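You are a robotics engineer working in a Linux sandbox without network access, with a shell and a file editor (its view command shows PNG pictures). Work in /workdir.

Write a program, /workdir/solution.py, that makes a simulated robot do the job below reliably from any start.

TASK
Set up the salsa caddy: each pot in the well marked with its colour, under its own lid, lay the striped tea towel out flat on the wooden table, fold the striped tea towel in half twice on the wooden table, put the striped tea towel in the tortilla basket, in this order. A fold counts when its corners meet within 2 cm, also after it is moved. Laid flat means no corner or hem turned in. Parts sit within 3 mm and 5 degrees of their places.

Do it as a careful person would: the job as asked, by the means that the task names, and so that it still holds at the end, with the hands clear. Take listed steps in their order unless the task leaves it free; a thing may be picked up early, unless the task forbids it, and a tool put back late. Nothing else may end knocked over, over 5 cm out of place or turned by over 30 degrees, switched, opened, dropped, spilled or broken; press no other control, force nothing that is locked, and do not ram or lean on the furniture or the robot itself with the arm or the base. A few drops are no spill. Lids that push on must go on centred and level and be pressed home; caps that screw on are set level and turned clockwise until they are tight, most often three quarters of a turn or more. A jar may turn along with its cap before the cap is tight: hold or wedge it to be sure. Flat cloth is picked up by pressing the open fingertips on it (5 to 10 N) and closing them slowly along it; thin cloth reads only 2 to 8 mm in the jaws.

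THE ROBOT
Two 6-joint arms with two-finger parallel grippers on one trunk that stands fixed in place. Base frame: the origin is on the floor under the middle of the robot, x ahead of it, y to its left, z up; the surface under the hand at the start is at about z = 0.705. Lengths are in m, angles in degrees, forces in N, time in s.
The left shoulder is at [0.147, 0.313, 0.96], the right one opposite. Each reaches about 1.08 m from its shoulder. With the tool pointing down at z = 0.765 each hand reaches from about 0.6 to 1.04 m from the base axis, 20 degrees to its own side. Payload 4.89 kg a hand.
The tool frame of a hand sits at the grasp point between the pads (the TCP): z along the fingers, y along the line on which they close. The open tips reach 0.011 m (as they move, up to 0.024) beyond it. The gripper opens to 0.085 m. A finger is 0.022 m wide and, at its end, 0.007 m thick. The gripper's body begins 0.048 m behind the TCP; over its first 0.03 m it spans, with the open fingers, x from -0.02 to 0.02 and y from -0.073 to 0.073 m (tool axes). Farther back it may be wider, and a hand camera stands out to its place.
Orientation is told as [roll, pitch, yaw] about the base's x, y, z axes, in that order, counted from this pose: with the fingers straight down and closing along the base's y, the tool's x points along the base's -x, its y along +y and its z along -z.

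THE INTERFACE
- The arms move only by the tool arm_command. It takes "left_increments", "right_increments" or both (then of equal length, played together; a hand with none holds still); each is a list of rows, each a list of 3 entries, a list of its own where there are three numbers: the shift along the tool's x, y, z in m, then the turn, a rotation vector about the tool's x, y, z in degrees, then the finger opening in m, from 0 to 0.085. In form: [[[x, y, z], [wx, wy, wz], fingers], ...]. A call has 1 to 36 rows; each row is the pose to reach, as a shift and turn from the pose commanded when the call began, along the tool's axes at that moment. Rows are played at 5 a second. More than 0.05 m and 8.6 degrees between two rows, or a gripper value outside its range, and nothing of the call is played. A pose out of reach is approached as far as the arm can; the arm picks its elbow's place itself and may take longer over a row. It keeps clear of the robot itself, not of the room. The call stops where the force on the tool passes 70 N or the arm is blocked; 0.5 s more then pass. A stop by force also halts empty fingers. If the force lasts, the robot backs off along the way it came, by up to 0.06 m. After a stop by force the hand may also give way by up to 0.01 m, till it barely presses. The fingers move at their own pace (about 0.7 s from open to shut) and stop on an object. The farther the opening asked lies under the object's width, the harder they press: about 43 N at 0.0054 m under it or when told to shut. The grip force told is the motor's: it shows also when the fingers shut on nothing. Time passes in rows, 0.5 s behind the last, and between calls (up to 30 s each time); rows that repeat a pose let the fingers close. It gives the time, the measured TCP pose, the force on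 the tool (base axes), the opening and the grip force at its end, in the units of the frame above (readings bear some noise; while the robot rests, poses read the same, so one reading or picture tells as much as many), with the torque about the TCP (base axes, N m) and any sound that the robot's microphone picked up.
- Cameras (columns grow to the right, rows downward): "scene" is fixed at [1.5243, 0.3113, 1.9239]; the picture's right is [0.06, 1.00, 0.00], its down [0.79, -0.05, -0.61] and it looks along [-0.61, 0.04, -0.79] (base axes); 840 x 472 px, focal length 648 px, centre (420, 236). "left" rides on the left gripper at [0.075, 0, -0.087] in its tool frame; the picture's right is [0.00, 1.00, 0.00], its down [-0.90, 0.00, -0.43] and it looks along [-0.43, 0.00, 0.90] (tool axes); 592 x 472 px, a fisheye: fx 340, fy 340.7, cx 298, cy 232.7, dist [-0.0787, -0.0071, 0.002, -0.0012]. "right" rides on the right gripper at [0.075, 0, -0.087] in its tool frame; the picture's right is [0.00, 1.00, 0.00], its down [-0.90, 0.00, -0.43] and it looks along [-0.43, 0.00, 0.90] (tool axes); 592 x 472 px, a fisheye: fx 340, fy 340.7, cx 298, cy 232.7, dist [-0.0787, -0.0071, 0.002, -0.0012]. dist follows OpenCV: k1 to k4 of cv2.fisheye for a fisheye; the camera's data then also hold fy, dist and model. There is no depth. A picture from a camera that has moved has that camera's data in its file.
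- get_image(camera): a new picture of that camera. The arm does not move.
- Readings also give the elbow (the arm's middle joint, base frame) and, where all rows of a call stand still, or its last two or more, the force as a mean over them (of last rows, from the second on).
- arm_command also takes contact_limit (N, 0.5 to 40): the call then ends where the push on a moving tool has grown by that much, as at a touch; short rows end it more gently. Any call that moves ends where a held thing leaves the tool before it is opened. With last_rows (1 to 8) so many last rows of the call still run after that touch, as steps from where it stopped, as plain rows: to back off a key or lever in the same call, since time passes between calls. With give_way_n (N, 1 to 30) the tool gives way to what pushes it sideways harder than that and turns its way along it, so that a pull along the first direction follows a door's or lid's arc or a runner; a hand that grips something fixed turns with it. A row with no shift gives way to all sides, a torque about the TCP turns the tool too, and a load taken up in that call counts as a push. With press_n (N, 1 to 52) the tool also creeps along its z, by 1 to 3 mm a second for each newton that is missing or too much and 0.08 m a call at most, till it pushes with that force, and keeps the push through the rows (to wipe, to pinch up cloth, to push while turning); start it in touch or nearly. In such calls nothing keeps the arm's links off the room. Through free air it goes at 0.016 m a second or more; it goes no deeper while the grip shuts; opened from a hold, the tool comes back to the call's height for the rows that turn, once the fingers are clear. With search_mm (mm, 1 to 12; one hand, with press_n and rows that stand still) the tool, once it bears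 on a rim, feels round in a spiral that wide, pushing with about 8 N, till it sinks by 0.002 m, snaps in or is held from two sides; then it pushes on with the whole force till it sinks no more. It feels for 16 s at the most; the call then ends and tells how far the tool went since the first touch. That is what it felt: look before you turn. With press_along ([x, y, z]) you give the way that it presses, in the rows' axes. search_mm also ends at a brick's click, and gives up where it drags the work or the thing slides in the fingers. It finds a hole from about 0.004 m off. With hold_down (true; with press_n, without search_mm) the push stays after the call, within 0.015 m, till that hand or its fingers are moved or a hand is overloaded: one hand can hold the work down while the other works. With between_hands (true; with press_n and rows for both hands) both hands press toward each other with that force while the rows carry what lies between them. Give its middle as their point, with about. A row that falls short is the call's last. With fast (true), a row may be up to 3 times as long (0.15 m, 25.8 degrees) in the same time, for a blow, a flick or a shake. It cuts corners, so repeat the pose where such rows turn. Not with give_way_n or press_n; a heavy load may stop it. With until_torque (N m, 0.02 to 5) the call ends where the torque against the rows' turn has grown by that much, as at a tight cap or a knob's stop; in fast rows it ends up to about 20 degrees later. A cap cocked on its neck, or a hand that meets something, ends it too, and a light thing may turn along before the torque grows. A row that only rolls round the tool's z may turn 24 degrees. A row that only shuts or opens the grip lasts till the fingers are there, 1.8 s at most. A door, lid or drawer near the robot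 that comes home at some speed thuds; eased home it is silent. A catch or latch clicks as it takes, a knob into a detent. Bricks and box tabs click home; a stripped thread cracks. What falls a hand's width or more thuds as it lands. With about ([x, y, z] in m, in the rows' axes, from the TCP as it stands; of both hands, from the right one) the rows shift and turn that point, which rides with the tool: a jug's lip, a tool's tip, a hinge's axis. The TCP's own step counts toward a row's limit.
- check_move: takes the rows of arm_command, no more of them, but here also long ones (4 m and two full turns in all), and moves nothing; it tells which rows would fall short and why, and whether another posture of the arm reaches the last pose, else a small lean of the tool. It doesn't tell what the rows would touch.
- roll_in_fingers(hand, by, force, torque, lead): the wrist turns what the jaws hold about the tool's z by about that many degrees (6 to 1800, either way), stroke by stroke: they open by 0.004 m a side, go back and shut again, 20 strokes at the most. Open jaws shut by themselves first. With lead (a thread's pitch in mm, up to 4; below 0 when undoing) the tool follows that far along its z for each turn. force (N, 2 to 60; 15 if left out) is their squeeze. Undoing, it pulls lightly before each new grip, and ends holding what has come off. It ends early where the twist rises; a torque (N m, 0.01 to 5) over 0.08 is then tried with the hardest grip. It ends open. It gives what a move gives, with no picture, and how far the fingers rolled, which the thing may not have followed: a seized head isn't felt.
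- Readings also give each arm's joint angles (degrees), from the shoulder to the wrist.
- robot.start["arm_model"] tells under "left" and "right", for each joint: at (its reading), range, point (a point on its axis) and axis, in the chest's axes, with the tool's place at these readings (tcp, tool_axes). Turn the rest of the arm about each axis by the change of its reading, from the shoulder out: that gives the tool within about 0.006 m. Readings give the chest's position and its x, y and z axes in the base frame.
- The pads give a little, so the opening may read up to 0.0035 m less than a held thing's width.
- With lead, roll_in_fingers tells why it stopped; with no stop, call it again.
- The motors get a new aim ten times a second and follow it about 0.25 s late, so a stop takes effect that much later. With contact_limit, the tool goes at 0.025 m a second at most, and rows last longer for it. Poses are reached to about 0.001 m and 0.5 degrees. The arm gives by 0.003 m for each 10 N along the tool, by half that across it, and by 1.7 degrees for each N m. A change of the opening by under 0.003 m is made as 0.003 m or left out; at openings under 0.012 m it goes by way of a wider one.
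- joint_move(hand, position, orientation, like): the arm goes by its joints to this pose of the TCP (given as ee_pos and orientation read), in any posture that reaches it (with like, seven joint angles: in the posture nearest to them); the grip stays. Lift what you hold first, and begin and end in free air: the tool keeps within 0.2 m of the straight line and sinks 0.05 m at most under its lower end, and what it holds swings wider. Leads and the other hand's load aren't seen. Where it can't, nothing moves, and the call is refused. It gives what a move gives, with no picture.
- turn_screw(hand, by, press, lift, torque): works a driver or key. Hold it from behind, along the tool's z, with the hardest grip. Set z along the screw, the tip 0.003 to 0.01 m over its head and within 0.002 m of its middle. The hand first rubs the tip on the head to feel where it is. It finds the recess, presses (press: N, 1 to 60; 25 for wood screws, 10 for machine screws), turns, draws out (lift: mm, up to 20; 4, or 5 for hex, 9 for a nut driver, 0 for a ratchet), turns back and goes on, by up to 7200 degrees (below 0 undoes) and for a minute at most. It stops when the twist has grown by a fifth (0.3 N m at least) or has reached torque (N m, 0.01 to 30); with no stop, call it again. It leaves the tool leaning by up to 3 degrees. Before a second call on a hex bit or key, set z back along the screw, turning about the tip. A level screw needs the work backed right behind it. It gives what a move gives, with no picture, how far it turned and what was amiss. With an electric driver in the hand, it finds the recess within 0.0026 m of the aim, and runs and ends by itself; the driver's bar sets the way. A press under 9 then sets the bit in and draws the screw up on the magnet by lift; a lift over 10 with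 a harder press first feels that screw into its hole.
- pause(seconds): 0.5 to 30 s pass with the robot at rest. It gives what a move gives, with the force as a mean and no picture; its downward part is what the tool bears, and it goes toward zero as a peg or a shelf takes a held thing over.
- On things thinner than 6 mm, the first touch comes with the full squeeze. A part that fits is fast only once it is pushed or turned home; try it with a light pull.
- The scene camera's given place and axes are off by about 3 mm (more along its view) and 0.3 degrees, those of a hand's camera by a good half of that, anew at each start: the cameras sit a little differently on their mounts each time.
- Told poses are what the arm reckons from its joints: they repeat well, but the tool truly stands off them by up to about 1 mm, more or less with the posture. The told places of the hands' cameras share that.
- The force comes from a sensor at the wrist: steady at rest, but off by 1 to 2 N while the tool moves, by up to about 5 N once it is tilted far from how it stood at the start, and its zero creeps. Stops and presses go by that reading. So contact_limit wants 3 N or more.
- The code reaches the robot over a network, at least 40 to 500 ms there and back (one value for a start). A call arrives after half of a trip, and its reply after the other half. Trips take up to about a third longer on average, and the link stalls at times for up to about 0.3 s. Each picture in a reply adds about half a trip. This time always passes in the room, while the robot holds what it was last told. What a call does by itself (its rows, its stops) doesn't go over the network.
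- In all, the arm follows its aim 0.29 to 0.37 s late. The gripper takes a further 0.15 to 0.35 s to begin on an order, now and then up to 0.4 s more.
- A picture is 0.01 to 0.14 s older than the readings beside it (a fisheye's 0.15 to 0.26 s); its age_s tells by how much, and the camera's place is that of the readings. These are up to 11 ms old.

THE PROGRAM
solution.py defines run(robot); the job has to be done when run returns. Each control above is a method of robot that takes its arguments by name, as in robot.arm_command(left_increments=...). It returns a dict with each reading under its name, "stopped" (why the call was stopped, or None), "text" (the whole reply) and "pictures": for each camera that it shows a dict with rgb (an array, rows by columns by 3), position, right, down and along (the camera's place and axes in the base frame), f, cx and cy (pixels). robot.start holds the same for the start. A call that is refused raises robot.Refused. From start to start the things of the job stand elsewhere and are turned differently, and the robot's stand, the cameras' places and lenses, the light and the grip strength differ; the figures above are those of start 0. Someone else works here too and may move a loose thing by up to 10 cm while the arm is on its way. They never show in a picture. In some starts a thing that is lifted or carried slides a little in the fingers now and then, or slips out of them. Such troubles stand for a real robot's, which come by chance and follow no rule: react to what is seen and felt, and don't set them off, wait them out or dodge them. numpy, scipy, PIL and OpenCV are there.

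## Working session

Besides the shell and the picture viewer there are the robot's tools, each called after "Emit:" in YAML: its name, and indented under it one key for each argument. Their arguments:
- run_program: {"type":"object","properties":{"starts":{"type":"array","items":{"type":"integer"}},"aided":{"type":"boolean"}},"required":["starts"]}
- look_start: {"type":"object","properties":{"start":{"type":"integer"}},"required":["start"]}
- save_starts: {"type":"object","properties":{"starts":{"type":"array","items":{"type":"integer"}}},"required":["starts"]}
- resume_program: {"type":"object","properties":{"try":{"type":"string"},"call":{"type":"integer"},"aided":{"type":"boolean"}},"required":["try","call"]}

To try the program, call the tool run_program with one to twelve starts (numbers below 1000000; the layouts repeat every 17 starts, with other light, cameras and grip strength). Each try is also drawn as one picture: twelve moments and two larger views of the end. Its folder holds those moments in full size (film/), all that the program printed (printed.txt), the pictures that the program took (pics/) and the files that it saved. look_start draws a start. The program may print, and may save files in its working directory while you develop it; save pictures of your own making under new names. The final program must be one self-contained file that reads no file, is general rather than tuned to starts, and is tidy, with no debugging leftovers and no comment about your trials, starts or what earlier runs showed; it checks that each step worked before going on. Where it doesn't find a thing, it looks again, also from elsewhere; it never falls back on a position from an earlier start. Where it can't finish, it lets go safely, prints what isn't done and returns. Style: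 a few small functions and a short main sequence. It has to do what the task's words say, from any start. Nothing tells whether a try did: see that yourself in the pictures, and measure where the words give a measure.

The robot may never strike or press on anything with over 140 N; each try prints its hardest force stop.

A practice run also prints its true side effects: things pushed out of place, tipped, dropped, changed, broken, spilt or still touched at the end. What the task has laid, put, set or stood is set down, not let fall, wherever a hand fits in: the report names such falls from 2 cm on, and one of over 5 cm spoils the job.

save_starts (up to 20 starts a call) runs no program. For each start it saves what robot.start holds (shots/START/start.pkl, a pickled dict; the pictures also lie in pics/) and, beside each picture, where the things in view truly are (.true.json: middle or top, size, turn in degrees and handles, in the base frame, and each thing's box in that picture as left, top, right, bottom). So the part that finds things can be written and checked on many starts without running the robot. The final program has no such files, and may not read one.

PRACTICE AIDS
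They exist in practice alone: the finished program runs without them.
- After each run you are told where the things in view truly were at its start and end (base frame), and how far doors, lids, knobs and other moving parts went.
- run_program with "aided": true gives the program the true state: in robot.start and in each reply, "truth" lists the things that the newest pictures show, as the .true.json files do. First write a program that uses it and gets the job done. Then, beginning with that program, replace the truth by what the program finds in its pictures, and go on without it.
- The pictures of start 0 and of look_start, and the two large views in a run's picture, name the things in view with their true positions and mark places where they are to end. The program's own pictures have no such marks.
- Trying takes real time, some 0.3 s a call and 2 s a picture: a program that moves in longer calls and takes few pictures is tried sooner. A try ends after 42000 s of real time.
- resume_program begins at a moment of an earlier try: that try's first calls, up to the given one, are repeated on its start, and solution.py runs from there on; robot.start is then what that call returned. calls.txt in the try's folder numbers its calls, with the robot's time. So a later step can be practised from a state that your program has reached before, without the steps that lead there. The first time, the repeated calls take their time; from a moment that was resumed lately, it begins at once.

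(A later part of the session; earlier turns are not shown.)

```bash
cd /workdir; cat src/10_geom.py; cat src/30_ware.py; cat src/40_salsa.py
```

```text
"""Set up the salsa caddy, then spread, fold and stow the striped tea towel."""
from collections import Counter, namedtuple
from copy import copy
from itertools import permutations, product

import cv2
import numpy as np
from scipy import ndimage
from scipy.optimize import least_squares
from scipy.spatial.transform import Rotation

SIDE = {'left': 1, 'right': -1}
UP = np.array([0.0, 0.0, 1.0])
WOOD = np.array([1.32, 1.0, 0.745])


class GiveUp(Exception):
    """A step cannot be finished."""


# ---------------------------------------------------------------- geometry

def unit(v):
    return np.asarray(v, float) / (np.linalg.norm(v) + 1e-12)


def heading(v):
    return float(np.degrees(np.arctan2(v[1], v[0])))


def ray(angle):
    return np.array([np.cos(np.radians(angle)), np.sin(np.radians(angle))])


def wrap(angle, period=360.0, middle=0.0):
    return (angle - middle + period / 2) % period - period / 2 + middle


def at(xy, z):
    return np.array([xy[0], xy[1], z], float)


def turn(rotation_vector):
    return Rotation.from_rotvec(rotation_vector, degrees=True).as_matrix()


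def chain(second, first):
    """One turn after another, all as rotation vectors."""
    return Rotation.from_matrix(turn(second) @ turn(first)).as_rotvec(degrees=True)


def lean_between(a, b):
    """The shortest turn from one direction to another, as a rotation vector."""
    return unit(np.cross(a, b)) * np.degrees(np.arctan2(np.linalg.norm(np.cross(a, b)), np.dot(a, b)))


def tool(yaw=0.0, roll=0.0, pitch=0.0):
    """Tool axes for an orientation as the robot tells it."""
    return Rotation.from_euler('xyz', [roll, pitch, yaw], degrees=True).as_matrix() @ np.diag([-1.0, 1.0, -1.0])


def project(picture, points):
    """Pixels (column, row) of points of the base frame."""
    axes = np.array([picture['right'], picture['down'], picture['along']], float)
    local = (np.asarray(points, float) - picture['position']) @ axes.T
    across = np.hypot(local[..., 0], local[..., 1]) + 1e-9
    angle = np.minimum(np.arctan2(across, local[..., 2]), 1.35)
    if picture.get('model') == 'fisheye':
        radius = angle * np.polyval([*picture['dist'][::-1], 1.0], angle ** 2)
    else:
        radius = np.tan(angle)
    return np.stack([picture['cx'] + picture['f'] * radius * local[..., 0] / across,
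                     picture['cy'] + picture.get('fy', picture['f']) * radius * local[..., 1] / across], -1)


def onto_level(picture, points, z):
    """Where the lines of sight through some points meet the level z."""
    eye = np.array(picture['position'], float)
    return eye[:2] + (points[..., :2] - eye[:2]) * ((z - eye[2]) / (points[..., 2:] - eye[2]))


def unhidden(picture, pixels):
    """Which pixels show the room rather than the camera's rim or the open fingers."""
    u, v = pixels[..., 0], pixels[..., 1]
    rows, columns = picture['rgb'].shape[:2]
    inside = (u > 1) & (v > 1) & (u < columns - 2) & (v < rows - 2)
    if picture.get('model') != 'fisheye':
        return inside
    u, v = np.abs(u - picture['cx']), v - picture['cy']
    return inside & (np.hypot(u, v) < 292) & ((v < 34) | ((u < 88) & (v < 170)) | (v < 34 + 0.9 * (u - 160)) & (v < 95))


def colour_gains(picture):
    """The gains for red, green and blue that give the wood in a picture its usual hue."""
    r, g, b = picture['rgb'].reshape(-1, 3).T + 1.0
    wood = (r > np.maximum(110, 1.25 * b)) & (g < 250)
    if np.sum(wood & (r < 250)) < 2000:
        return np.ones(3)
    return WOOD / [np.median((r / g)[wood & (r < 250)]), 1, np.median((b / g)[wood])]


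def balanced(picture, gains):
    """The picture without its colour cast; overexposed red is restored from green and blue as it would be on wood."""
    r, g, b = np.moveaxis(picture['rgb'] * gains, -1, 0)
    restored = np.minimum(g + np.clip(1.25 * (g - b), 0, 0.32 * g), 255)
    return dict(picture, rgb=np.float32(np.dstack([np.maximum(r, restored * (picture['rgb'][..., 0] > 250)), g, b]).clip(0, 255)))


def sample(picture, points):
    """Colours that a picture shows at a sheet of points, and where it shows any."""
    pixels = project(picture, points).astype(np.float32)
    colours = cv2.remap(picture['rgb'], pixels[..., 0], pixels[..., 1], cv2.INTER_LINEAR)
    return colours.astype(np.float32) + 1, unhidden(picture, pixels)


class Grid:
    """A level raster: rows run along x, columns along y."""

    def __init__(self, x, y, cell):
        self.cell, self.origin = cell, np.array([x[0], y[0]])
        self.xy = np.stack(np.meshgrid(np.arange(*x, cell), np.arange(*y, cell), indexing='ij'), -1)

    @classmethod
    def around(cls, xy, half, cell):
        return cls((xy[0] - half, xy[0] + half), (xy[1] - half, xy[1] + half), cell)

    def points(self, z):
        return np.dstack([self.xy, np.full(self.xy.shape[:2], z)])

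    def read(self, image, xy):
        index = (np.asarray(xy) - self.origin) / self.cell
        return ndimage.map_coordinates(image.astype(np.float32), np.moveaxis(np.atleast_2d(index), -1, 0), order=1)

    def blur(self, image, sigma):
        return ndimage.gaussian_filter(image.astype(np.float32), sigma / self.cell)

    def depth(self, mask):
        """The distance to the mask's border, negative outside it."""
        inside, outside = (cv2.distanceTransform(np.pad(m, 1, constant_values=edge).astype(np.uint8), cv2.DIST_L2, 5)
                           for m, edge in ((mask, False), (~mask, True)))
        return (np.where(inside > 0, inside - 0.5, 0.5 - outside))[1:-1, 1:-1] * self.cell

    def border(self, mask):
        """Points along the mask's outer borders."""
        contours, _ = cv2.findContours(mask.astype(np.uint8), cv2.RETR_EXTERNAL, cv2.CHAIN_APPROX_NONE)
        return self.origin + np.vstack([c[:, 0, ::-1] for c in contours] + [np.zeros((0, 2))]) * self.cell

    def morph(self, mask, operation, diameter):
        size = int(round(diameter / self.cell)) | 1
        kernel = cv2.getStructuringElement(cv2.MORPH_ELLIPSE, (size, size))
        padded = np.pad(mask.astype(np.uint8), size)
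        return cv2.morphologyEx(padded, operation, kernel)[size:-size, size:-size] > 0


def parts(mask):
    labels, count = ndimage.label(mask)
    return [labels == k for k in range(1, count + 1)]


def biggest(mask, weight=None):
    """The connected part of a mask that has the most weight."""
    labels, count = ndimage.label(mask)
    if not count:
        return mask
    return labels == 1 + np.argmax(ndimage.sum(mask if weight is None else weight, labels, range(1, count + 1)))


# ---------------------------------------------------------------- seeing the caddy, pots and lids

TABLE = 0.705
COLOURS = ('red', 'yellow', 'green')
CADDY_TOP, WELL_SPACING, LABEL_TO_WELL = TABLE + 0.024, 0.07, 0.0425
SEAT = {'pot': TABLE + 0.036, 'lid': TABLE + 0.068}                # height of the middle when in place
OUTER = {'pot': ((-0.024, 0.0265), (0.024, 0.027)),                 # rings: (height above the middle, radius)
         'seated pot': ((-0.012, 0.0267), (0.024, 0.027)),
         'lid': ((-0.0145, 0.0228), (-0.0078, 0.027), (-0.0068, 0.027), (0.0145, 0.0075)),
         'seated lid': ((-0.044, 0.0267), (-0.0068, 0.027), (0.0145, 0.0075))}
INNER = {'pot': ((0.024, 0.0235),), 'seated pot': ((0.024, 0.0235),), 'well': ((0.0, 0.0272),)}
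AROUND = ray(np.arange(0, 360, 6)).T
Ware = namedtuple('Ware', 'kind colour middle axis')
Caddy = namedtuple('Caddy', 'wells across')


def tint(rgb, colour):
    """How strongly pixels show a colour; about 0 for wood and white, 0.3 and more for the glazes."""
    r, g, b = np.moveaxis(ndimage.gaussian_filter(rgb, (0.7, 0.7, 0)), -1, 0)
    strength = {'red': r - g - 1.5 * np.abs(g - b), 'green': 1.3 * np.minimum(g - r, g - b),
                'yellow': g - b - np.maximum(0.8 * (r - g), 3 * (g - r))}[colour]
    return np.clip(strength / (np.maximum(r, g) + 12), 0, 0.4)


def label_score(strength):
    """Where a raster of 2 mm cells shows a label: coloured at both ends, plain for some way before it."""
    patch = cv2.blur(strength, (5, 7))
    before = np.maximum(np.roll(cv2.blur(strength, (25, 5)), 7, 0), 1.5 * np.roll(cv2.blur(strength, (25, 15)), 20, 0))
    ends = patch - np.maximum(before, 0.7 * np.roll(patch, -7, 0))
    return (np.roll(ends, 10, 1) + np.roll(ends, -10, 1)) / 2 - np.abs(np.roll(ends, 10, 1) - np.roll(ends, -10, 1)) / 4


def find_caddy(picture, near, half):
    """The middle of each colour's well and the direction from its label to it, from the row of labels."""
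    grid, best = Grid.around((0, 0), half, 0.002), (0.135, None)
    for angle in range(-36, 37, 4):
        xy = near + grid.xy @ np.array([ray(angle), ray(angle + 90)])
        rgb, seen = sample(picture, np.dstack([xy, np.full(xy.shape[:2], CADDY_TOP)]))
        bars = [label_score(tint(rgb, colour) * seen) * np.roll(seen, 10, 0) for colour in COLOURS]
        for places in permutations((-1, 0, 1)):
            score = np.cbrt(np.prod([np.roll(bar, -35 * place, 1).clip(0) for bar, place in zip(bars, places)], 0))
            if score.max() > best[0]:
                middle = xy[np.unravel_index(score.argmax(), score.shape)] + LABEL_TO_WELL * ray(angle)
                wells = middle + WELL_SPACING * np.outer(places, ray(angle + 90))
                best = score.max(), Caddy(dict(zip(COLOURS, wells)), ray(angle))
    return best[1]


def contour(picture, ware, rings):
    """For each direction, the farthest point that some of a thing's rings cover on the table's level."""
    circle = np.c_[AROUND, np.zeros(len(AROUND))] @ turn(lean_between(UP, ware.axis)).T
    points = onto_level(picture, np.vstack([ware.middle + height * ware.axis + radius * circle for height, radius in rings]), TABLE)
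    return points[np.argmax(points @ AROUND.T, 0)]


def find_edges(picture, points, reach, colour=None):
    """Along each direction from a contour, where a colour (or else the dark) ends, and whether it does."""
    step = 0.5 * np.linalg.norm(at(points.mean(0), TABLE) - picture['position']) / picture['f']
    offsets = step * np.arange(-int(reach / step) - 6, int(reach / step) + 7)
    xy = points[:, None] + offsets[:, None] * AROUND[:, None]
    rgb = sample(picture, np.dstack([xy, np.full(xy.shape[:2], TABLE)]))[0]
    if colour:
        strength = tint(rgb, colour)
        strength = np.clip((strength - np.median(strength[:, -1]) - 0.02) / 0.1, 0, 1)
        score = np.linalg.norm(rgb[:, 3:-7] - rgb[:, 7:-3], axis=-1) * (strength[:, :-10] - strength[:, 10:])
    else:
        score = 100 * np.log(rgb[:, 7:-3].sum(-1) / rgb[:, 3:-7].sum(-1))
    return xy[np.arange(len(xy)), 5 + score.argmax(1)], score.max(1) > 8


def fit(ware, picture, shift=(0.01, 0.01, 0.005), tilt=20.0, reaches=(0.014, 0.009, 0.005, 0.0025)):
    """The pose that suits a picture best, and the share of its contours that the picture confirms."""
    basis = turn(lean_between(UP, ware.axis))
    shapes = [(rings, colour) for rings, colour in ((OUTER.get(ware.kind), ware.colour), (INNER.get(ware.kind), None)) if rings]

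    def posed(x):
        return ware._replace(middle=ware.middle + x[:3] * shift, axis=basis @ turn([x[3] * tilt, x[4] * tilt, 0]) @ UP)

    def misses(x):
        return np.concatenate([np.sum((xy - contour(picture, posed(x), rings)) * AROUND, 1)[found]
                               for (rings, _), (xy, found) in zip(shapes, edges)])

    x = np.zeros(5)
    for reach in reaches:
        edges = [find_edges(picture, contour(picture, posed(x), rings), reach, colour) for rings, colour in shapes]
        x = least_squares(lambda y: np.r_[np.arctan(misses(y - 1) * 3 / reach), y - 1], x + 1, max_nfev=15, xtol=1e-3).x - 1
    return posed(x), np.sum(np.abs(misses(x)) < 0.0012) / len(AROUND) / len(shapes)


def hollow(brightness):
    dark, bright = np.percentile(brightness, (5, 85))
    return dark < 0.65 * bright


def fit_resting(ware, picture):
    """Like fit, but a thing counts as upright unless a tilt suits the picture clearly better."""
    upright, tilted = fit(ware, picture, tilt=0), fit(ware, picture)
    return tilted if tilted[1] > upright[1] + 0.04 else upright


def find_ware(picture, near, half, kind, colour, caddy):
    """The pot or lid of a colour about a place, or None."""
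    grid, z = Grid.around(near, half, 0.002), TABLE + {'pot': 0.031, 'lid': 0.022}[kind]
    rgb, seen = sample(picture, grid.points(z))
    strength = tint(rgb, colour) * seen
    label = grid.xy - onto_level(picture, at(caddy.wells[colour] - LABEL_TO_WELL * caddy.across, CADDY_TOP), z)
    strength[(np.abs(label @ caddy.across) < 0.012) & (np.linalg.norm(label, axis=-1) < 0.03)] = 0
    score = grid.blur(strength, 0.013) - grid.blur(np.minimum(strength, 0.2), 0.05)
    found = [(None, 0.5)]
    for _ in range(3):
        if score.max() < 0.1:
            break
        distance = np.linalg.norm(grid.xy - grid.xy[np.unravel_index(score.argmax(), score.shape)], axis=-1)
        body = biggest((distance < 0.055) & (strength > 0.6 * np.percentile(strength[distance < 0.02], 70)), distance < 0.02)
        if hollow(rgb.max(-1)[body]) == (kind == 'pot'):
            middle = at(grid.xy[body].mean(0), z)
            raised = at(onto_level(picture, middle, SEAT[kind]), SEAT[kind])
            on_caddy = min(np.linalg.norm(raised[:2] - well) for well in caddy.wells.values()) < 0.025
            found.append(fit_resting(Ware(kind, colour, raised if on_caddy else middle, UP), picture))
        score[(distance < 0.04) | body] = 0
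    return max(found, key=lambda pair: pair[1])[0]


def shown_in_place(picture, caddy, kind, colour):
    """Whether a picture shows the open pot, or the pot under its lid, in the well of its colour."""
    seat = at(caddy.wells[colour], SEAT[kind])
    ware, share = fit(Ware('seated ' + kind, colour, seat, UP), picture, (0.004, 0.004, 0.004), 0, (0.009, 0.005, 0.003))
    top = at(ware.middle, SEAT['lid'] - 0.008) + np.arange(0.01, 0.026, 0.001)[:, None, None] * np.c_[AROUND, 0 * AROUND[:, 0]]
    print('   shown', kind, colour, r3(ware.middle - seat), r3(share, 2), hollow(sample(picture, top)[0].max(-1)))
    return (share > 0.42 and np.linalg.norm(ware.middle[:2] - seat[:2]) < 0.006
            and hollow(sample(picture, top)[0].max(-1)) == (kind == 'pot'))


# ---------------------------------------------------------------- setting up the caddy

Grip = namedtuple('Grip', 'height before shut width carry foot')
GRIPS = {'pot': Grip(height=0.021, before=OPEN, shut=0.048, width=0.0535, carry=TABLE + 0.125, foot=0.012),
         'lid': Grip(height=0.026, before=0.05, shut=0.008, width=0.016, carry=TABLE + 0.135, foot=0.0065)}
SPOTS = ((0, 0), (0.12, 0), (0, -0.2), (0, 0.2), (-0.12, 0), (0.25, -0.15), (0.25, 0.15))


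class Salsa:
    """The left hand puts the pots into their wells and the lids onto their pots."""

    def __init__(self, arms):
        self.arms, self.caddy, self.seated, self.origin = arms, None, set(), None

    def move(self, *way, **options):
        return self.arms.move({'left': way}, **options)

    def look(self, xy, z=TABLE + 0.345):
        self.move(To(at(xy + (0.095, 0), z), 0))
        return self.arms.picture('left')

    def survey(self):
        """Find the caddy afresh; gives the picture."""
        near = np.mean(list(self.caddy.wells.values()), 0) if self.caddy else np.array([0.48, 0.58])
        for spot in SPOTS:
            picture = self.look(near + spot)
            self.caddy = find_caddy(picture, near + spot, 0.26)
            if self.caddy:
                middle = np.mean(list(self.caddy.wells.values()), 0)
                return picture if np.linalg.norm(middle - near - spot) < 0.04 else self.survey()
        raise GiveUp('the salsa caddy is not to be seen')

    def search(self, picture, kind, colour, attempt):
        """Find a loose pot or lid, and the yaw that keeps the fingers farthest from the other things."""
        near = np.mean(list(self.caddy.wells.values()), 0)
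        for spot in np.roll(SPOTS, -(attempt // 2), 0):
            picture = self.look(near + spot) if any(spot) else picture
            ware = find_ware(picture, near + spot + (0.1, 0), 0.3, kind, colour, self.caddy)
            if ware:
                others = [find_ware(picture, ware.middle, 0.14, 'pot', other, self.caddy) for other in COLOURS
                          if (kind, colour) != ('pot', other)]
                return ware, free_yaw(ware, [other.middle[:2] for other in others if other])
        raise GiveUp(f'the {colour} {kind} is not to be seen')

    def look_closely(self, ware, yaw):
        """The thing as it stands now; where it glares, it is looked at from another side."""
        for side in (yaw, yaw - np.copysign(90, yaw)):
            self.move(To(at(ware.middle, ware.middle[2] + 0.125), side, OPEN))
            found = find_ware(self.arms.picture('left'), ware.middle, 0.07, ware.kind, ware.colour, self.caddy)
            if found:
                return found
        return None

    def pick(self, ware, yaw):
        """Look closely, take the thing along its axis and lift it; tells whether it is held."""
        grip = GRIPS[ware.kind]
        ware = self.look_closely(ware, yaw)
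        if not ware:
            return False
        self.origin = grasp = ware.middle + grip.height * ware.axis
        self.move(To(grasp + 0.045 * ware.axis, yaw, grip.before, lean_between(UP, ware.axis)))
        if not self.move(self.arms.toward('left', grasp), step=0.005, contact_limit=6):
            self.move(To(opening=grip.shut))
        if abs(self.arms.opening('left') - grip.width) > 0.004 or self.arms.aim['left'].opening > grip.width:
            self.withdraw(grip.before)
            return False
        return not self.move(self.arms.above('left', 0.02), To(at(grasp, grip.carry)), step=0.03)

    def withdraw(self, opening):
        self.move(To(opening=opening))
        self.move(self.arms.above('left', 0.07), To(opening=OPEN))

    def aim(self, kind, colour):
        """See the held thing and its place in one picture; gives the waypoint that would seat it."""
        arms, grip = self.arms, GRIPS[kind]
        yaw = heading(self.caddy.across) + np.copysign(90, arms.aim['left'].yaw)
        well = self.caddy.wells[colour]
        if self.move(To(at(well + 0.075 * ray(yaw), grip.carry), yaw), step=0.03):
            return None
        picture, tcp = arms.picture('left'), arms.position('left')
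        held, _ = fit(Ware(kind, colour, tcp - grip.height * UP, UP), picture, (0.004, 0.004, 0.005), 8, (0.02, 0.012, 0.007, 0.004))
        place = Ware('well', None, at(well, CADDY_TOP), UP) if kind == 'pot' else Ware('seated pot', colour, at(well, SEAT['pot']), UP)
        seen, share = fit(place, picture, (0.005, 0.005, 0.005), 0, (0.012, 0.008, 0.005, 0.003))
        print('   aim', r3(held.middle - tcp, 4), r3(held.axis), r3(seen.middle - place.middle, 4), r3(share, 2))
        if share < 0.65:
            return None
        lean = lean_between(held.axis, UP) * (held.axis[2] < np.cos(np.radians(2)))
        return To(at(well, SEAT[kind]) + seen.middle - place.middle - turn(lean) @ (held.middle - tcp), yaw, None, lean)

    def insert(self, goal, kind):
        """Lower the held thing and press it home; where it lands on the rim, step away from the point that bears."""
        arms, foot, seat = self.arms, GRIPS[kind].foot, goal.position
        self.move(goal._replace(position=at(seat, arms.position('left')[2])), goal._replace(position=seat + (foot + 0.005) * UP), step=0.025)
        for _ in range(8):
            self.move(arms.toward('left', seat - 0.005 * UP), step=0.002, contact_limit=4)
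            touch, force, moment = arms.position('left'), arms.force('left'), arms.moment('left')
            self.move(arms.above('left', -0.003), To())
            push, torque = arms.force('left') - force, arms.moment('left') - moment
            print('   insert', r3(touch - goal.position, 4), r3(push, 1), r3(torque))
            if not self.holds(kind):
                return False
            if touch[2] - seat[2] < foot / 2 - 0.0002 and push[2] > 2:
                return True
            if push[2] > 2:
                seat = at(touch - 0.0008 * unit(np.cross(UP, torque) - 0.045 * push * (1, 1, 0)), seat[2])
                self.move(arms.above('left', 0.006), arms.toward('left', at(seat, touch[2] + 0.002)), step=0.006)
        self.move(To(at(seat, GRIPS[kind].carry)))
        return False

    def holds(self, kind):
        return abs(self.arms.opening('left') - GRIPS[kind].width) < 0.004

    def place(self, kind, colour):
        """Seat the held thing, or else set it back where it stood."""
        try:
            for attempt in range(4):
                if attempt:
                    self.survey()
                goal = self.aim(kind, colour)
                if goal and self.holds(kind) and self.insert(goal, kind):
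                    self.seated.add((kind, colour))
                if (kind, colour) in self.seated or not self.holds(kind):
                    break
        finally:
            if (kind, colour) not in self.seated and self.holds(kind):
                self.move(To(at(self.origin, GRIPS[kind].carry)))
                self.move(To(self.origin - 0.012 * UP), step=0.005, contact_limit=4)
            self.withdraw(GRIPS[kind].width + 0.016)

    def set_up(self):
        attempts = Counter()
        while True:
            picture = self.survey()
            for colour in COLOURS:
                kind = 'lid' if ('lid', colour) in self.seated else 'pot'
                if (kind, colour) in self.seated and not shown_in_place(picture, self.caddy, kind, colour):
                    self.seated.discard((kind, colour))
            missing = [thing for thing in product(SEAT, COLOURS) if thing not in self.seated]
            print('MISSING', missing)
            if not missing:
                return
            kind, colour = missing[0]
            if attempts[kind, colour] == 7:
                raise GiveUp(f'the {colour} {kind} does not go into its place')
            if self.pick(*self.search(picture, kind, colour, attempts[kind, colour])):
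                self.place(kind, colour)
            attempts[kind, colour] += 1


def free_yaw(ware, obstacles):
    """The yaw at which the open fingers keep clear of obstacles and close along the thing's tilt, if any."""
    def merit(yaw):
        fingers = ware.middle[:2] + np.outer((0.048, -0.048), ray(yaw + 90))
        room = min([0.06] + [np.linalg.norm(fingers - xy, axis=1).min() for xy in obstacles])
        return room + 0.03 * abs(ware.axis[:2] @ ray(yaw + 90)) - 0.00001 * abs(yaw)
    return max(range(-90, 91, 15), key=merit)
```

```bash
cd /workdir; cat src/50_see_towel.py; cat dev/gaps.py; cat seq.py
```

```text
# ---------------------------------------------------------------- seeing the towel and its surroundings

LONG, WIDE, WHITE_HEM = 0.434, 0.311, 0.0105         # one long hem is white, the other is a stripe
BASKET, BASKET_RIM = np.array([0.214, 0.278]), TABLE + 0.036
Box = namedtuple('Box', 'middle angle size')       # a level rectangle; size is along the angle and across it
Tip = namedtuple('Tip', 'point inward along across flaw bulk')
Tip.__doc__ = """A tip of the outline with its ways into the cloth. The flaw is under 1 for a flat corner of the towel;
the bulk is the share of its surroundings that the cloth covers."""
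Hem = namedtuple('Hem', 'right left side')         # side is 1 if the cloth lies toward the robot


class Lost(Exception):
    """The towel is not where, or not as, it should be."""


def warmth(rgb):
    """About 0 for white, 0.5 to 1 for wood, more for the stripes."""
    return ndimage.gaussian_filter(np.log(rgb[..., 0] / rgb[..., 2]), 0.6)


def corners_of(box):
    return box.middle + (np.array([(-1, -1), (1, -1), (1, 1), (-1, 1)]) * box.size / 2) @ [ray(box.angle), ray(box.angle + 90)]


def find_table_edge(picture):
    """The x at which the bright, warm table top begins."""
    x, y, _ = picture['position']
    grid = Grid((x - 0.135, x + 0.05), (y - 0.2, y + 0.2), 0.001)
    rgb, seen = sample(picture, grid.points(TABLE))
    wood = warmth(rgb) + np.log(rgb[..., 0])
    steps = np.median((wood[6:] - wood[:-6]) * seen[:-6], 1)
    return grid.xy[3 + steps.argmax(), 0, 0] if steps.max() > 0.25 else None


def find_basket(picture, near):
    """The basket by its walls, which are yellower than all around them, or None."""
    grid, best = Grid.around((0, 0), 0.3, 0.003), (0.03, None)
    sizes = [tuple(np.rint((BASKET[::-1] + margin) / grid.cell).astype(int) | 1) for margin in (-0.018, 0.012, 0.042)]
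    for angle in np.arange(-36, 37, 1.5):
        xy = near + grid.xy @ np.array([ray(angle), ray(angle + 90)])
        rgb, seen = sample(picture, np.dstack([xy, np.full(xy.shape[:2], BASKET_RIM)]))
        yellow = np.log(rgb[..., 1] ** 2 / rgb[..., 0] / rgb[..., 2])
        yellow = np.clip(yellow - np.median(yellow[seen]), 0, 0.1) * seen
        sums = [cv2.boxFilter(yellow, -1, size, normalize=False) for size in sizes]
        walls, ground = np.diff(sums, axis=0) / np.diff(np.prod(sizes, 1))[:, None, None]
        if np.max(walls - ground) > best[0]:
            best = np.max(walls - ground), Box(xy[np.unravel_index(np.argmax(walls - ground), walls.shape)], angle, BASKET)
    return best[1]


def find_step(picture, point, way, width):
    """The sharpest edge about a point that crosses a direction, rather one that leads into the white."""
    offsets = np.arange(-0.016, 0.016, 0.0005)
    xy = point + offsets[:, None, None] * way + np.linspace(-width, width, 17)[:, None] * ray(heading(way) + 90)
    whiteness = np.log(sample(picture, np.dstack([xy, np.full(xy.shape[:2], TABLE + 0.002)]))[0][..., 2] + 30)
    steps = whiteness[6:] - whiteness[:-6]
    score = ndimage.gaussian_filter(np.maximum(steps, -0.5 * steps).mean(1), 1.5)
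    print('   STEP', r3(offsets[3 + score.argmax()], 4), r3(score.max(), 2))
    if score.max() < 0.12:
        raise Lost
    return point + offsets[3 + score.argmax()] * way


class Cloth:
    """The towel's white bands in one steep picture, with the stripes between them."""

    def __init__(self, picture, grid, z=TABLE + 0.002):
        self.rgb, self.seen = sample(picture, grid.points(z))
        self.grid, self.z, self.warm = grid, z, warmth(self.rgb)
        self.white = self.white_bands(self.rgb, self.seen)
        body = ndimage.binary_fill_holes(grid.morph(self.white, cv2.MORPH_CLOSE, 0.022))
        self.cover(body & grid.morph(biggest(grid.morph(body, cv2.MORPH_OPEN, 0.016)), cv2.MORPH_DILATE, 0.014), self.white)
        rows, columns = np.gradient(grid.blur(self.warm, 0.002))
        self.grain = -(rows + 1j * columns) ** 2 * (self.depth > 0.004)      # twice the stripes' direction
        self.lay = np.arctan2(grid.blur(self.grain.imag, 0.01), grid.blur(self.grain.real, 0.01))
        self.white_depth = grid.depth(self.white & self.mask)

    def cover(self, mask, sharp):
        """Take a mask as the cloth; its rim counts where it is sharp."""
        self.mask, self.points, self.depth = mask, self.grid.xy[mask], self.grid.depth(mask)
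        self.area, self.rim = len(self.points) * self.grid.cell ** 2, mask & sharp & (self.depth < self.grid.cell)

    def resembling(self, part):
        """Where the picture looks more like a part of the cloth than like the ground around it."""
        colour = np.log(self.rgb)
        cloth, ground = colour[part & (self.depth > 0.004)], colour[self.seen & (np.abs(self.depth + 0.022) < 0.008)]
        if min(len(cloth), len(ground)) < 50:
            return np.zeros_like(part)
        contrast = cloth.mean(0) - ground.mean(0)
        weights = np.linalg.solve(np.cov(cloth.T) + np.cov(ground.T) + 1e-4 * np.eye(3), contrast)
        return (colour - ground.mean(0)) @ weights > 0.6 * contrast @ weights

    def whole(self, layered=False):
        """The cloth with a stripe that runs along its rim and, if it lies in layers, with the hems that stick out."""
        grid, whole, fringe = self.grid, copy(self), self.resembling(self.white_depth < -0.003)
        fringe = (fringe | self.resembling(self.white)) & (self.depth > -0.04) if layered else fringe & (self.depth > -0.016)
        whole.cover(biggest(grid.morph(grid.morph(self.mask | fringe, cv2.MORPH_CLOSE, 0.006), cv2.MORPH_OPEN, 0.006)), True)
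        return whole

    def white_bands(self, rgb, seen):
        """Grow the surely white up to sharp edges; glare fades softly into the wood and so stays out."""
        grid, blue = self.grid, rgb[..., 2]
        ground = ndimage.grey_closing(self.warm, size=2 * [int(0.07 / grid.cell)])
        sure = seen & (ground - self.warm > 0.5) & (blue > 1.25 * np.median(blue[seen]))
        sure &= biggest(grid.morph(grid.morph(sure, cv2.MORPH_CLOSE, 0.022), cv2.MORPH_OPEN, 0.02))
        if not sure.any():
            return sure
        excess, dim = self.warm - np.median(self.warm[sure]), blue / np.median(blue[sure])
        beside_edge = grid.morph(ndimage.gaussian_gradient_magnitude(self.warm, 1) > 0.07, cv2.MORPH_DILATE, 0.012)
        seeds = np.where(sure & beside_edge & (np.abs(excess) < 0.07), 1, 2 * (~seen | (np.abs(excess - 0.1) > 0.32) | (dim < 0.45)))
        image = np.uint8(np.clip(np.dstack([60 + 200 * excess, 100 * dim, 0 * dim]), 0, 255))
        labels = cv2.watershed(np.pad(image, ((1, 1), (1, 1), (0, 0))), np.pad(seeds.astype(np.int32), 1))[1:-1, 1:-1]
        return (labels == 1) | (labels < 0) & (excess < 0.35)

    def inside(self, xy):
        return self.grid.read(self.depth, xy)

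    def tips(self):
        hull = cv2.approxPolyDP(cv2.convexHull(np.float32(1000 * self.points)), 6, True)[:, 0].astype(float) / 1000
        return [self.tip_at(point) for point in hull]

    def tip_at(self, point):
        """One of the towel's corners has two straight edges that meet squarely, one of them along the stripes."""
        distance = np.linalg.norm(self.grid.xy - point, axis=-1)
        inward, bulk = unit(self.grid.xy[self.mask & (distance < 0.05)].mean(0) - point), self.mask[distance < 0.05].mean()
        grain = self.grain[distance < 0.08].sum()
        rim = self.grid.xy[self.rim & (distance > 0.02) & (distance < 0.08)]
        edges = [rim[side * (rim - point) @ ray(heading(inward) + 90) > 0] for side in (1, -1)]
        if min(map(len, edges)) < 10:
            return Tip(point, inward, inward, inward, 9.0, bulk)
        ways, normals = np.array([np.linalg.svd(edge - edge.mean(0))[2] for edge in edges]).swapaxes(0, 1)
        apex = np.linalg.lstsq(normals, [edge.mean(0) @ normal for edge, normal in zip(edges, normals)], rcond=None)[0]
        along, across = sorted((way * np.sign(way @ inward) for way in ways), key=lambda way: abs(wrap(2 * heading(way) - np.degrees(np.angle(grain)))))
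        flaw = max(np.linalg.norm(self.points - apex, axis=1).min() / 0.008, abs(along @ across) / 0.25,
                   max(np.std(edge @ normal) for edge, normal in zip(edges, normals)) / 0.0027,
                   abs(wrap(2 * heading(along) - np.degrees(np.angle(grain)))) / 25)
        return Tip(apex if flaw < 2 else point, inward, along, across, flaw, bulk)

    def pinch_spot(self, point, angles, margin):
        """The place nearest to a point where both fingertips rest on cloth, and the line along which they close."""
        spots = Grid.around(point, 0.09, 0.002).xy.reshape(-1, 2)
        best = (np.inf, None, None)
        for angle in angles:
            tips = np.array(list(product((-0.0235, 0, 0.0235), (-0.008, 0.008)))) @ [ray(angle), ray(angle + 90)]
            cost = np.linalg.norm(spots - point, axis=1) + 5 * np.maximum(margin - self.inside(spots[:, None] + tips).min(1), 0)
            best = min(best, (cost.min(), spots[cost.argmin()], angle), key=lambda choice: choice[0])
        return best[1:]

    def stripes(self, xy, reach=0.04):
        """The heading of the stripes about a point."""
        return np.degrees(np.angle(self.grain[np.linalg.norm(self.grid.xy - xy, axis=-1) < reach].sum())) / 2

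    def parallel(self, angle):
        """1 where the stripes run at this heading, -1 where they run across it."""
        return np.cos(self.lay - np.radians(2 * angle))

    def long_bands(self):
        """The middle lines, from right to left, of the white bands that show for nearly the towel's length."""
        across, along = np.moveaxis(Grid((-0.24, 0.24), (-0.3, 0.3), 0.003).xy[..., None], 2, 0)
        runs, bands = [], []
        for angle, bend in product(range(30, 151, 3), (-0.5, 0, 0.5)):
            xy = self.points.mean(0) + along * ray(angle) + (across + bend * along ** 2) * ray(angle + 90)
            inside = self.grid.read(np.minimum(1000 * self.white_depth - 1.5, self.parallel(angle) - 0.3), xy) > 0
            labels, _ = ndimage.label(inside, [[0, 0, 0], [1, 1, 1], [0, 0, 0]])
            runs += [xy[run][0] for run in ndimage.find_objects(labels) if run[1].stop - run[1].start > 100]
        for run in sorted(runs, key=len, reverse=True):
            if all(np.linalg.norm(band - run[len(run) // 2], axis=1).min() > 0.025 for band in bands):
                shifts = np.outer(np.linspace(-0.016, 0.016, 17), ray(heading(run[-1] - run[0]) + 90))
                middle = shifts[self.grid.read(self.white_depth, run[:, None] + shifts).argmax(1)]
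                bands.append(run + ndimage.median_filter(middle, (21, 1)))
        return bands

    def long_hems(self):
        """Where to pinch the long hems that lie on top: in their outermost white band, near its ends. Those with
        flat corners come first, and of these the far one, since drawing the towel over the table's edge smooths it."""
        hems, tips = [], self.tips()
        for band in self.long_bands():
            angle = heading(band[-1] - band[0])
            across, neighbour = ray(angle + 90), (self.parallel(angle) > 0.6) & (self.white_depth > 0.009)
            beside = [self.grid.read(neighbour, band + np.array([0.04, 0.05])[:, None, None] * side * across).max(0).mean() for side in (1, -1)]
            if min(beside) > 0.3 or max(beside) < 0.45:
                continue
            side, spots = np.sign(beside[0] - beside[1]), []
            merit = min(0.003 * len(band), 0.41) + 0.008 * side
            for end, inward in ((band[0], ray(angle)), (band[-1], -ray(angle))):
                spot = end + 0.03 * inward - 0.014 * side * across
                tip = min(tips, key=lambda tip: np.linalg.norm(tip.point - end))
                if np.linalg.norm(tip.point - end) < 0.06:
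                    spot += inward * min((tip.point - end) @ inward, 0)
                    merit += 0.08 * (2 - np.clip(tip.flaw, 1, 2))
                spots.append(self.pinch_spot(spot, [angle], 0.004)[0])
            hems.append((merit, Hem(*spots, side)))
        return [hem for _, hem in sorted(hems, key=lambda pair: -pair[0])]

    def box(self):
        """The least rectangle around the outline, its first size more along x."""
        middle, size, angle = cv2.minAreaRect(np.float32(1000 * self.points))
        return Box(np.array(middle) / 1000, wrap(angle, 90), np.array(size)[::1 if abs(wrap(angle, 180)) < 45 else -1] / 1000)

    def corners(self):
        """The tips nearest to the corners of the box."""
        return [self.tip_at(self.points[np.linalg.norm(self.points - xy, axis=1).argmin()]) for xy in corners_of(self.box())]

    def unevenness(self):
        """Under 1 if the towel lies flat: it has its full size, and no corner or hem is turned in."""
        corners = self.corners()
        a, b, c, d = (corner.point for corner in corners)
        sides = np.linalg.norm([b - a, c - d, d - a, c - b], axis=1)
        return max(*(corner.flaw / 1.15 for corner in corners), *np.abs(sides - (WIDE, WIDE, LONG, LONG)) / 0.014,
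                   (1 - self.area / WIDE / LONG) / 0.035)

    def measures(self, size, slack=0.02):
        """Whether the outline is a well filled rectangle of about this size."""
        found = self.box().size if self.area else np.zeros(2)
        return np.abs(found - size - 0.004).max() < slack and self.area > 0.9 * found.prod()

    def dog_ears(self):
        """The corners of the box that a towel which otherwise lies flat leaves bare."""
        if not self.measures(np.array([WIDE, LONG])):
            return []
        return [xy for xy, tip in zip(corners_of(self.box()), self.corners())
                if tip.flaw > 1.15 and 0.007 < np.linalg.norm(self.points - xy, axis=1).min() < 0.04]

    def halving_line(self, insets=(0, 0)):
        """Two points, near its ends, of the line that runs away from the robot and halves the cloth."""
        axes = np.array([ray(self.box().angle), ray(self.box().angle + 90)])
        along, across = axes @ self.points.T
        core = along[np.abs(across - across.mean()) < 0.025]
        ends = np.percentile(core, 0.5) + insets[0], np.percentile(core, 99.5) - insets[1]
        return np.array([(end, (np.max(section) + np.min(section)) / 2) for end in ends
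                         for section in [across[np.abs(along - end) < 0.022]]]) @ axes

    def white_side(self):
        """The way from the stripe's edge that halves the towel into the white beside it."""
        box = self.box()
        along, across = [ray(box.angle), ray(box.angle + 90)] @ (self.grid.xy[self.white & self.mask] - box.middle).T
        offsets = across[along > 0] - np.percentile(across[along > 0], (0.5, 99.5)).mean()
        return ray(box.angle + 90) * np.sign(offsets[np.abs(offsets) < 0.024].mean())

    def first_band(self, y):
        """The x at which the nearest white band of full width begins, behind a stripe of full width."""
        xs = self.points[:, 0].min() + np.arange(-0.015, 0.09, 0.001)
        white = self.grid.read(self.white, np.stack(np.meshgrid(xs, y + np.linspace(-0.003, 0.003, 7)), -1)).mean(0) > 0.5
        for run, in ndimage.find_objects(ndimage.label(white)[0]):
            if 29 < run.stop - run.start < 43 and not white[run.start - 8:run.start].any():
                return xs[run.start]
        return xs[-1]

    def corner_gap(self, aslant, hem):
        """How far apart the four corners of the folded towel lie. The outline shows those that stick out. The uppermost
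        lies a hem's width before the first white band, whose end a picture taken aslant shows as a fine dark line."""
        corners = [self.points[np.argmin(self.points @ ray(self.box().angle + angle))] for angle in (13, 70)]
        x = self.first_band(corners[1][1] + 0.025) + 0.014
        rim = self.points[np.abs(self.points[:, 0] - x) < 0.006, 1].min(initial=corners[1][1] + 0.03)
        ys, along = rim + np.arange(0.045, -0.01, -0.0005), np.linspace(-0.006, 0.006, 13)
        blue = [sample(aslant, np.dstack(np.broadcast_arrays(x + along, ys[:, None] + slant * along, self.z + 0.002)))[0][..., 2]
                for slant in np.linspace(-0.3, 0.3, 7)]
        drops = np.log(np.mean(blue, 2)[:, :-3] / np.mean(blue, 2)[:, 3:]).max(0)
        edges = ys[:-3][(drops > 0.09) & (drops == ndimage.maximum_filter1d(drops, 7))]
        print('     line', r3(edges - rim), r3(drops[(drops > 0.04) & (drops == ndimage.maximum_filter1d(drops, 7))], 2))
        y = rim + (np.ptp(edges) if len(edges) else 0.03)
        corners += [(self.first_band(y + 0.005) - 0.0095 - hem, end) for end in (y, (y + rim) / 2)]
        print('   CORNERS', r3(np.array(corners) - corners[0])); global DBG; DBG = corners, self
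        return max(np.hypot(*np.subtract(a, b)) for a, b in product(corners, corners))

def towel_truth(robot): return (robot.things('striped tea towel') or [None])[0]
def gaps(robot):
    t = towel_truth(robot)
    if not t: return None
    c = np.array(t['own_corners']); d = lambda i, j: round(1000 * np.linalg.norm(c[i] - c[j]))
    return [d(0, 1), d(2, 3), d(0, 3), d(1, 2), d(0, 2), d(1, 3)]
def report(robot):
    global print
    plain = print
    def print(*a):
        plain(*a)
        if a and a[0] == 'GRIP' and a[1] == 2 and 'AGAIN' in globals(): robot.get_image(camera='right')
        if a and a[0] == 'FOLDED':
            g = gaps(robot); plain('   GAPS', g)
            if g: builtins.print(f"{'#%d ' % robot.n * (a[1] == 1)}{max(g[:2]) if a[1] == 1 else max(g)}", end=', ' if a[1] < 3 else '; ')
        if a and str(a[0]).startswith(('Stopped', 'The job')): builtins.print(*a)
import sys,re
run=sys.argv[1]
for s in sys.argv[2:]:
    out=[]; op=None; n=0
    for l in open(f'runs/{run}_start{s}/log.txt'):
        m=re.match(r'#(\d+)',l); n=int(m[1]) if m else n
        if 'TOWEL' in l: op=l.split('open ')[1].split()[0]
        if l.startswith('LOOK'): out.append(f"| #{n} {op} u{float(l.split()[2][:-1]):.1f}")
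        elif l.startswith('DO'): out.append(''.join(l.split()[1:]))
        elif 'SPAN' in l: out.append(l.split()[1][1:4])
        elif l.startswith('FOLDED'): out.append('F'+l.split()[1][5:8])
        elif 'GAPS' in l: out.append(l.strip()[5:].replace(' ',''))
        elif l.startswith(('LOST',)): out.append(l.strip())
    print(s,' '.join(out))
```

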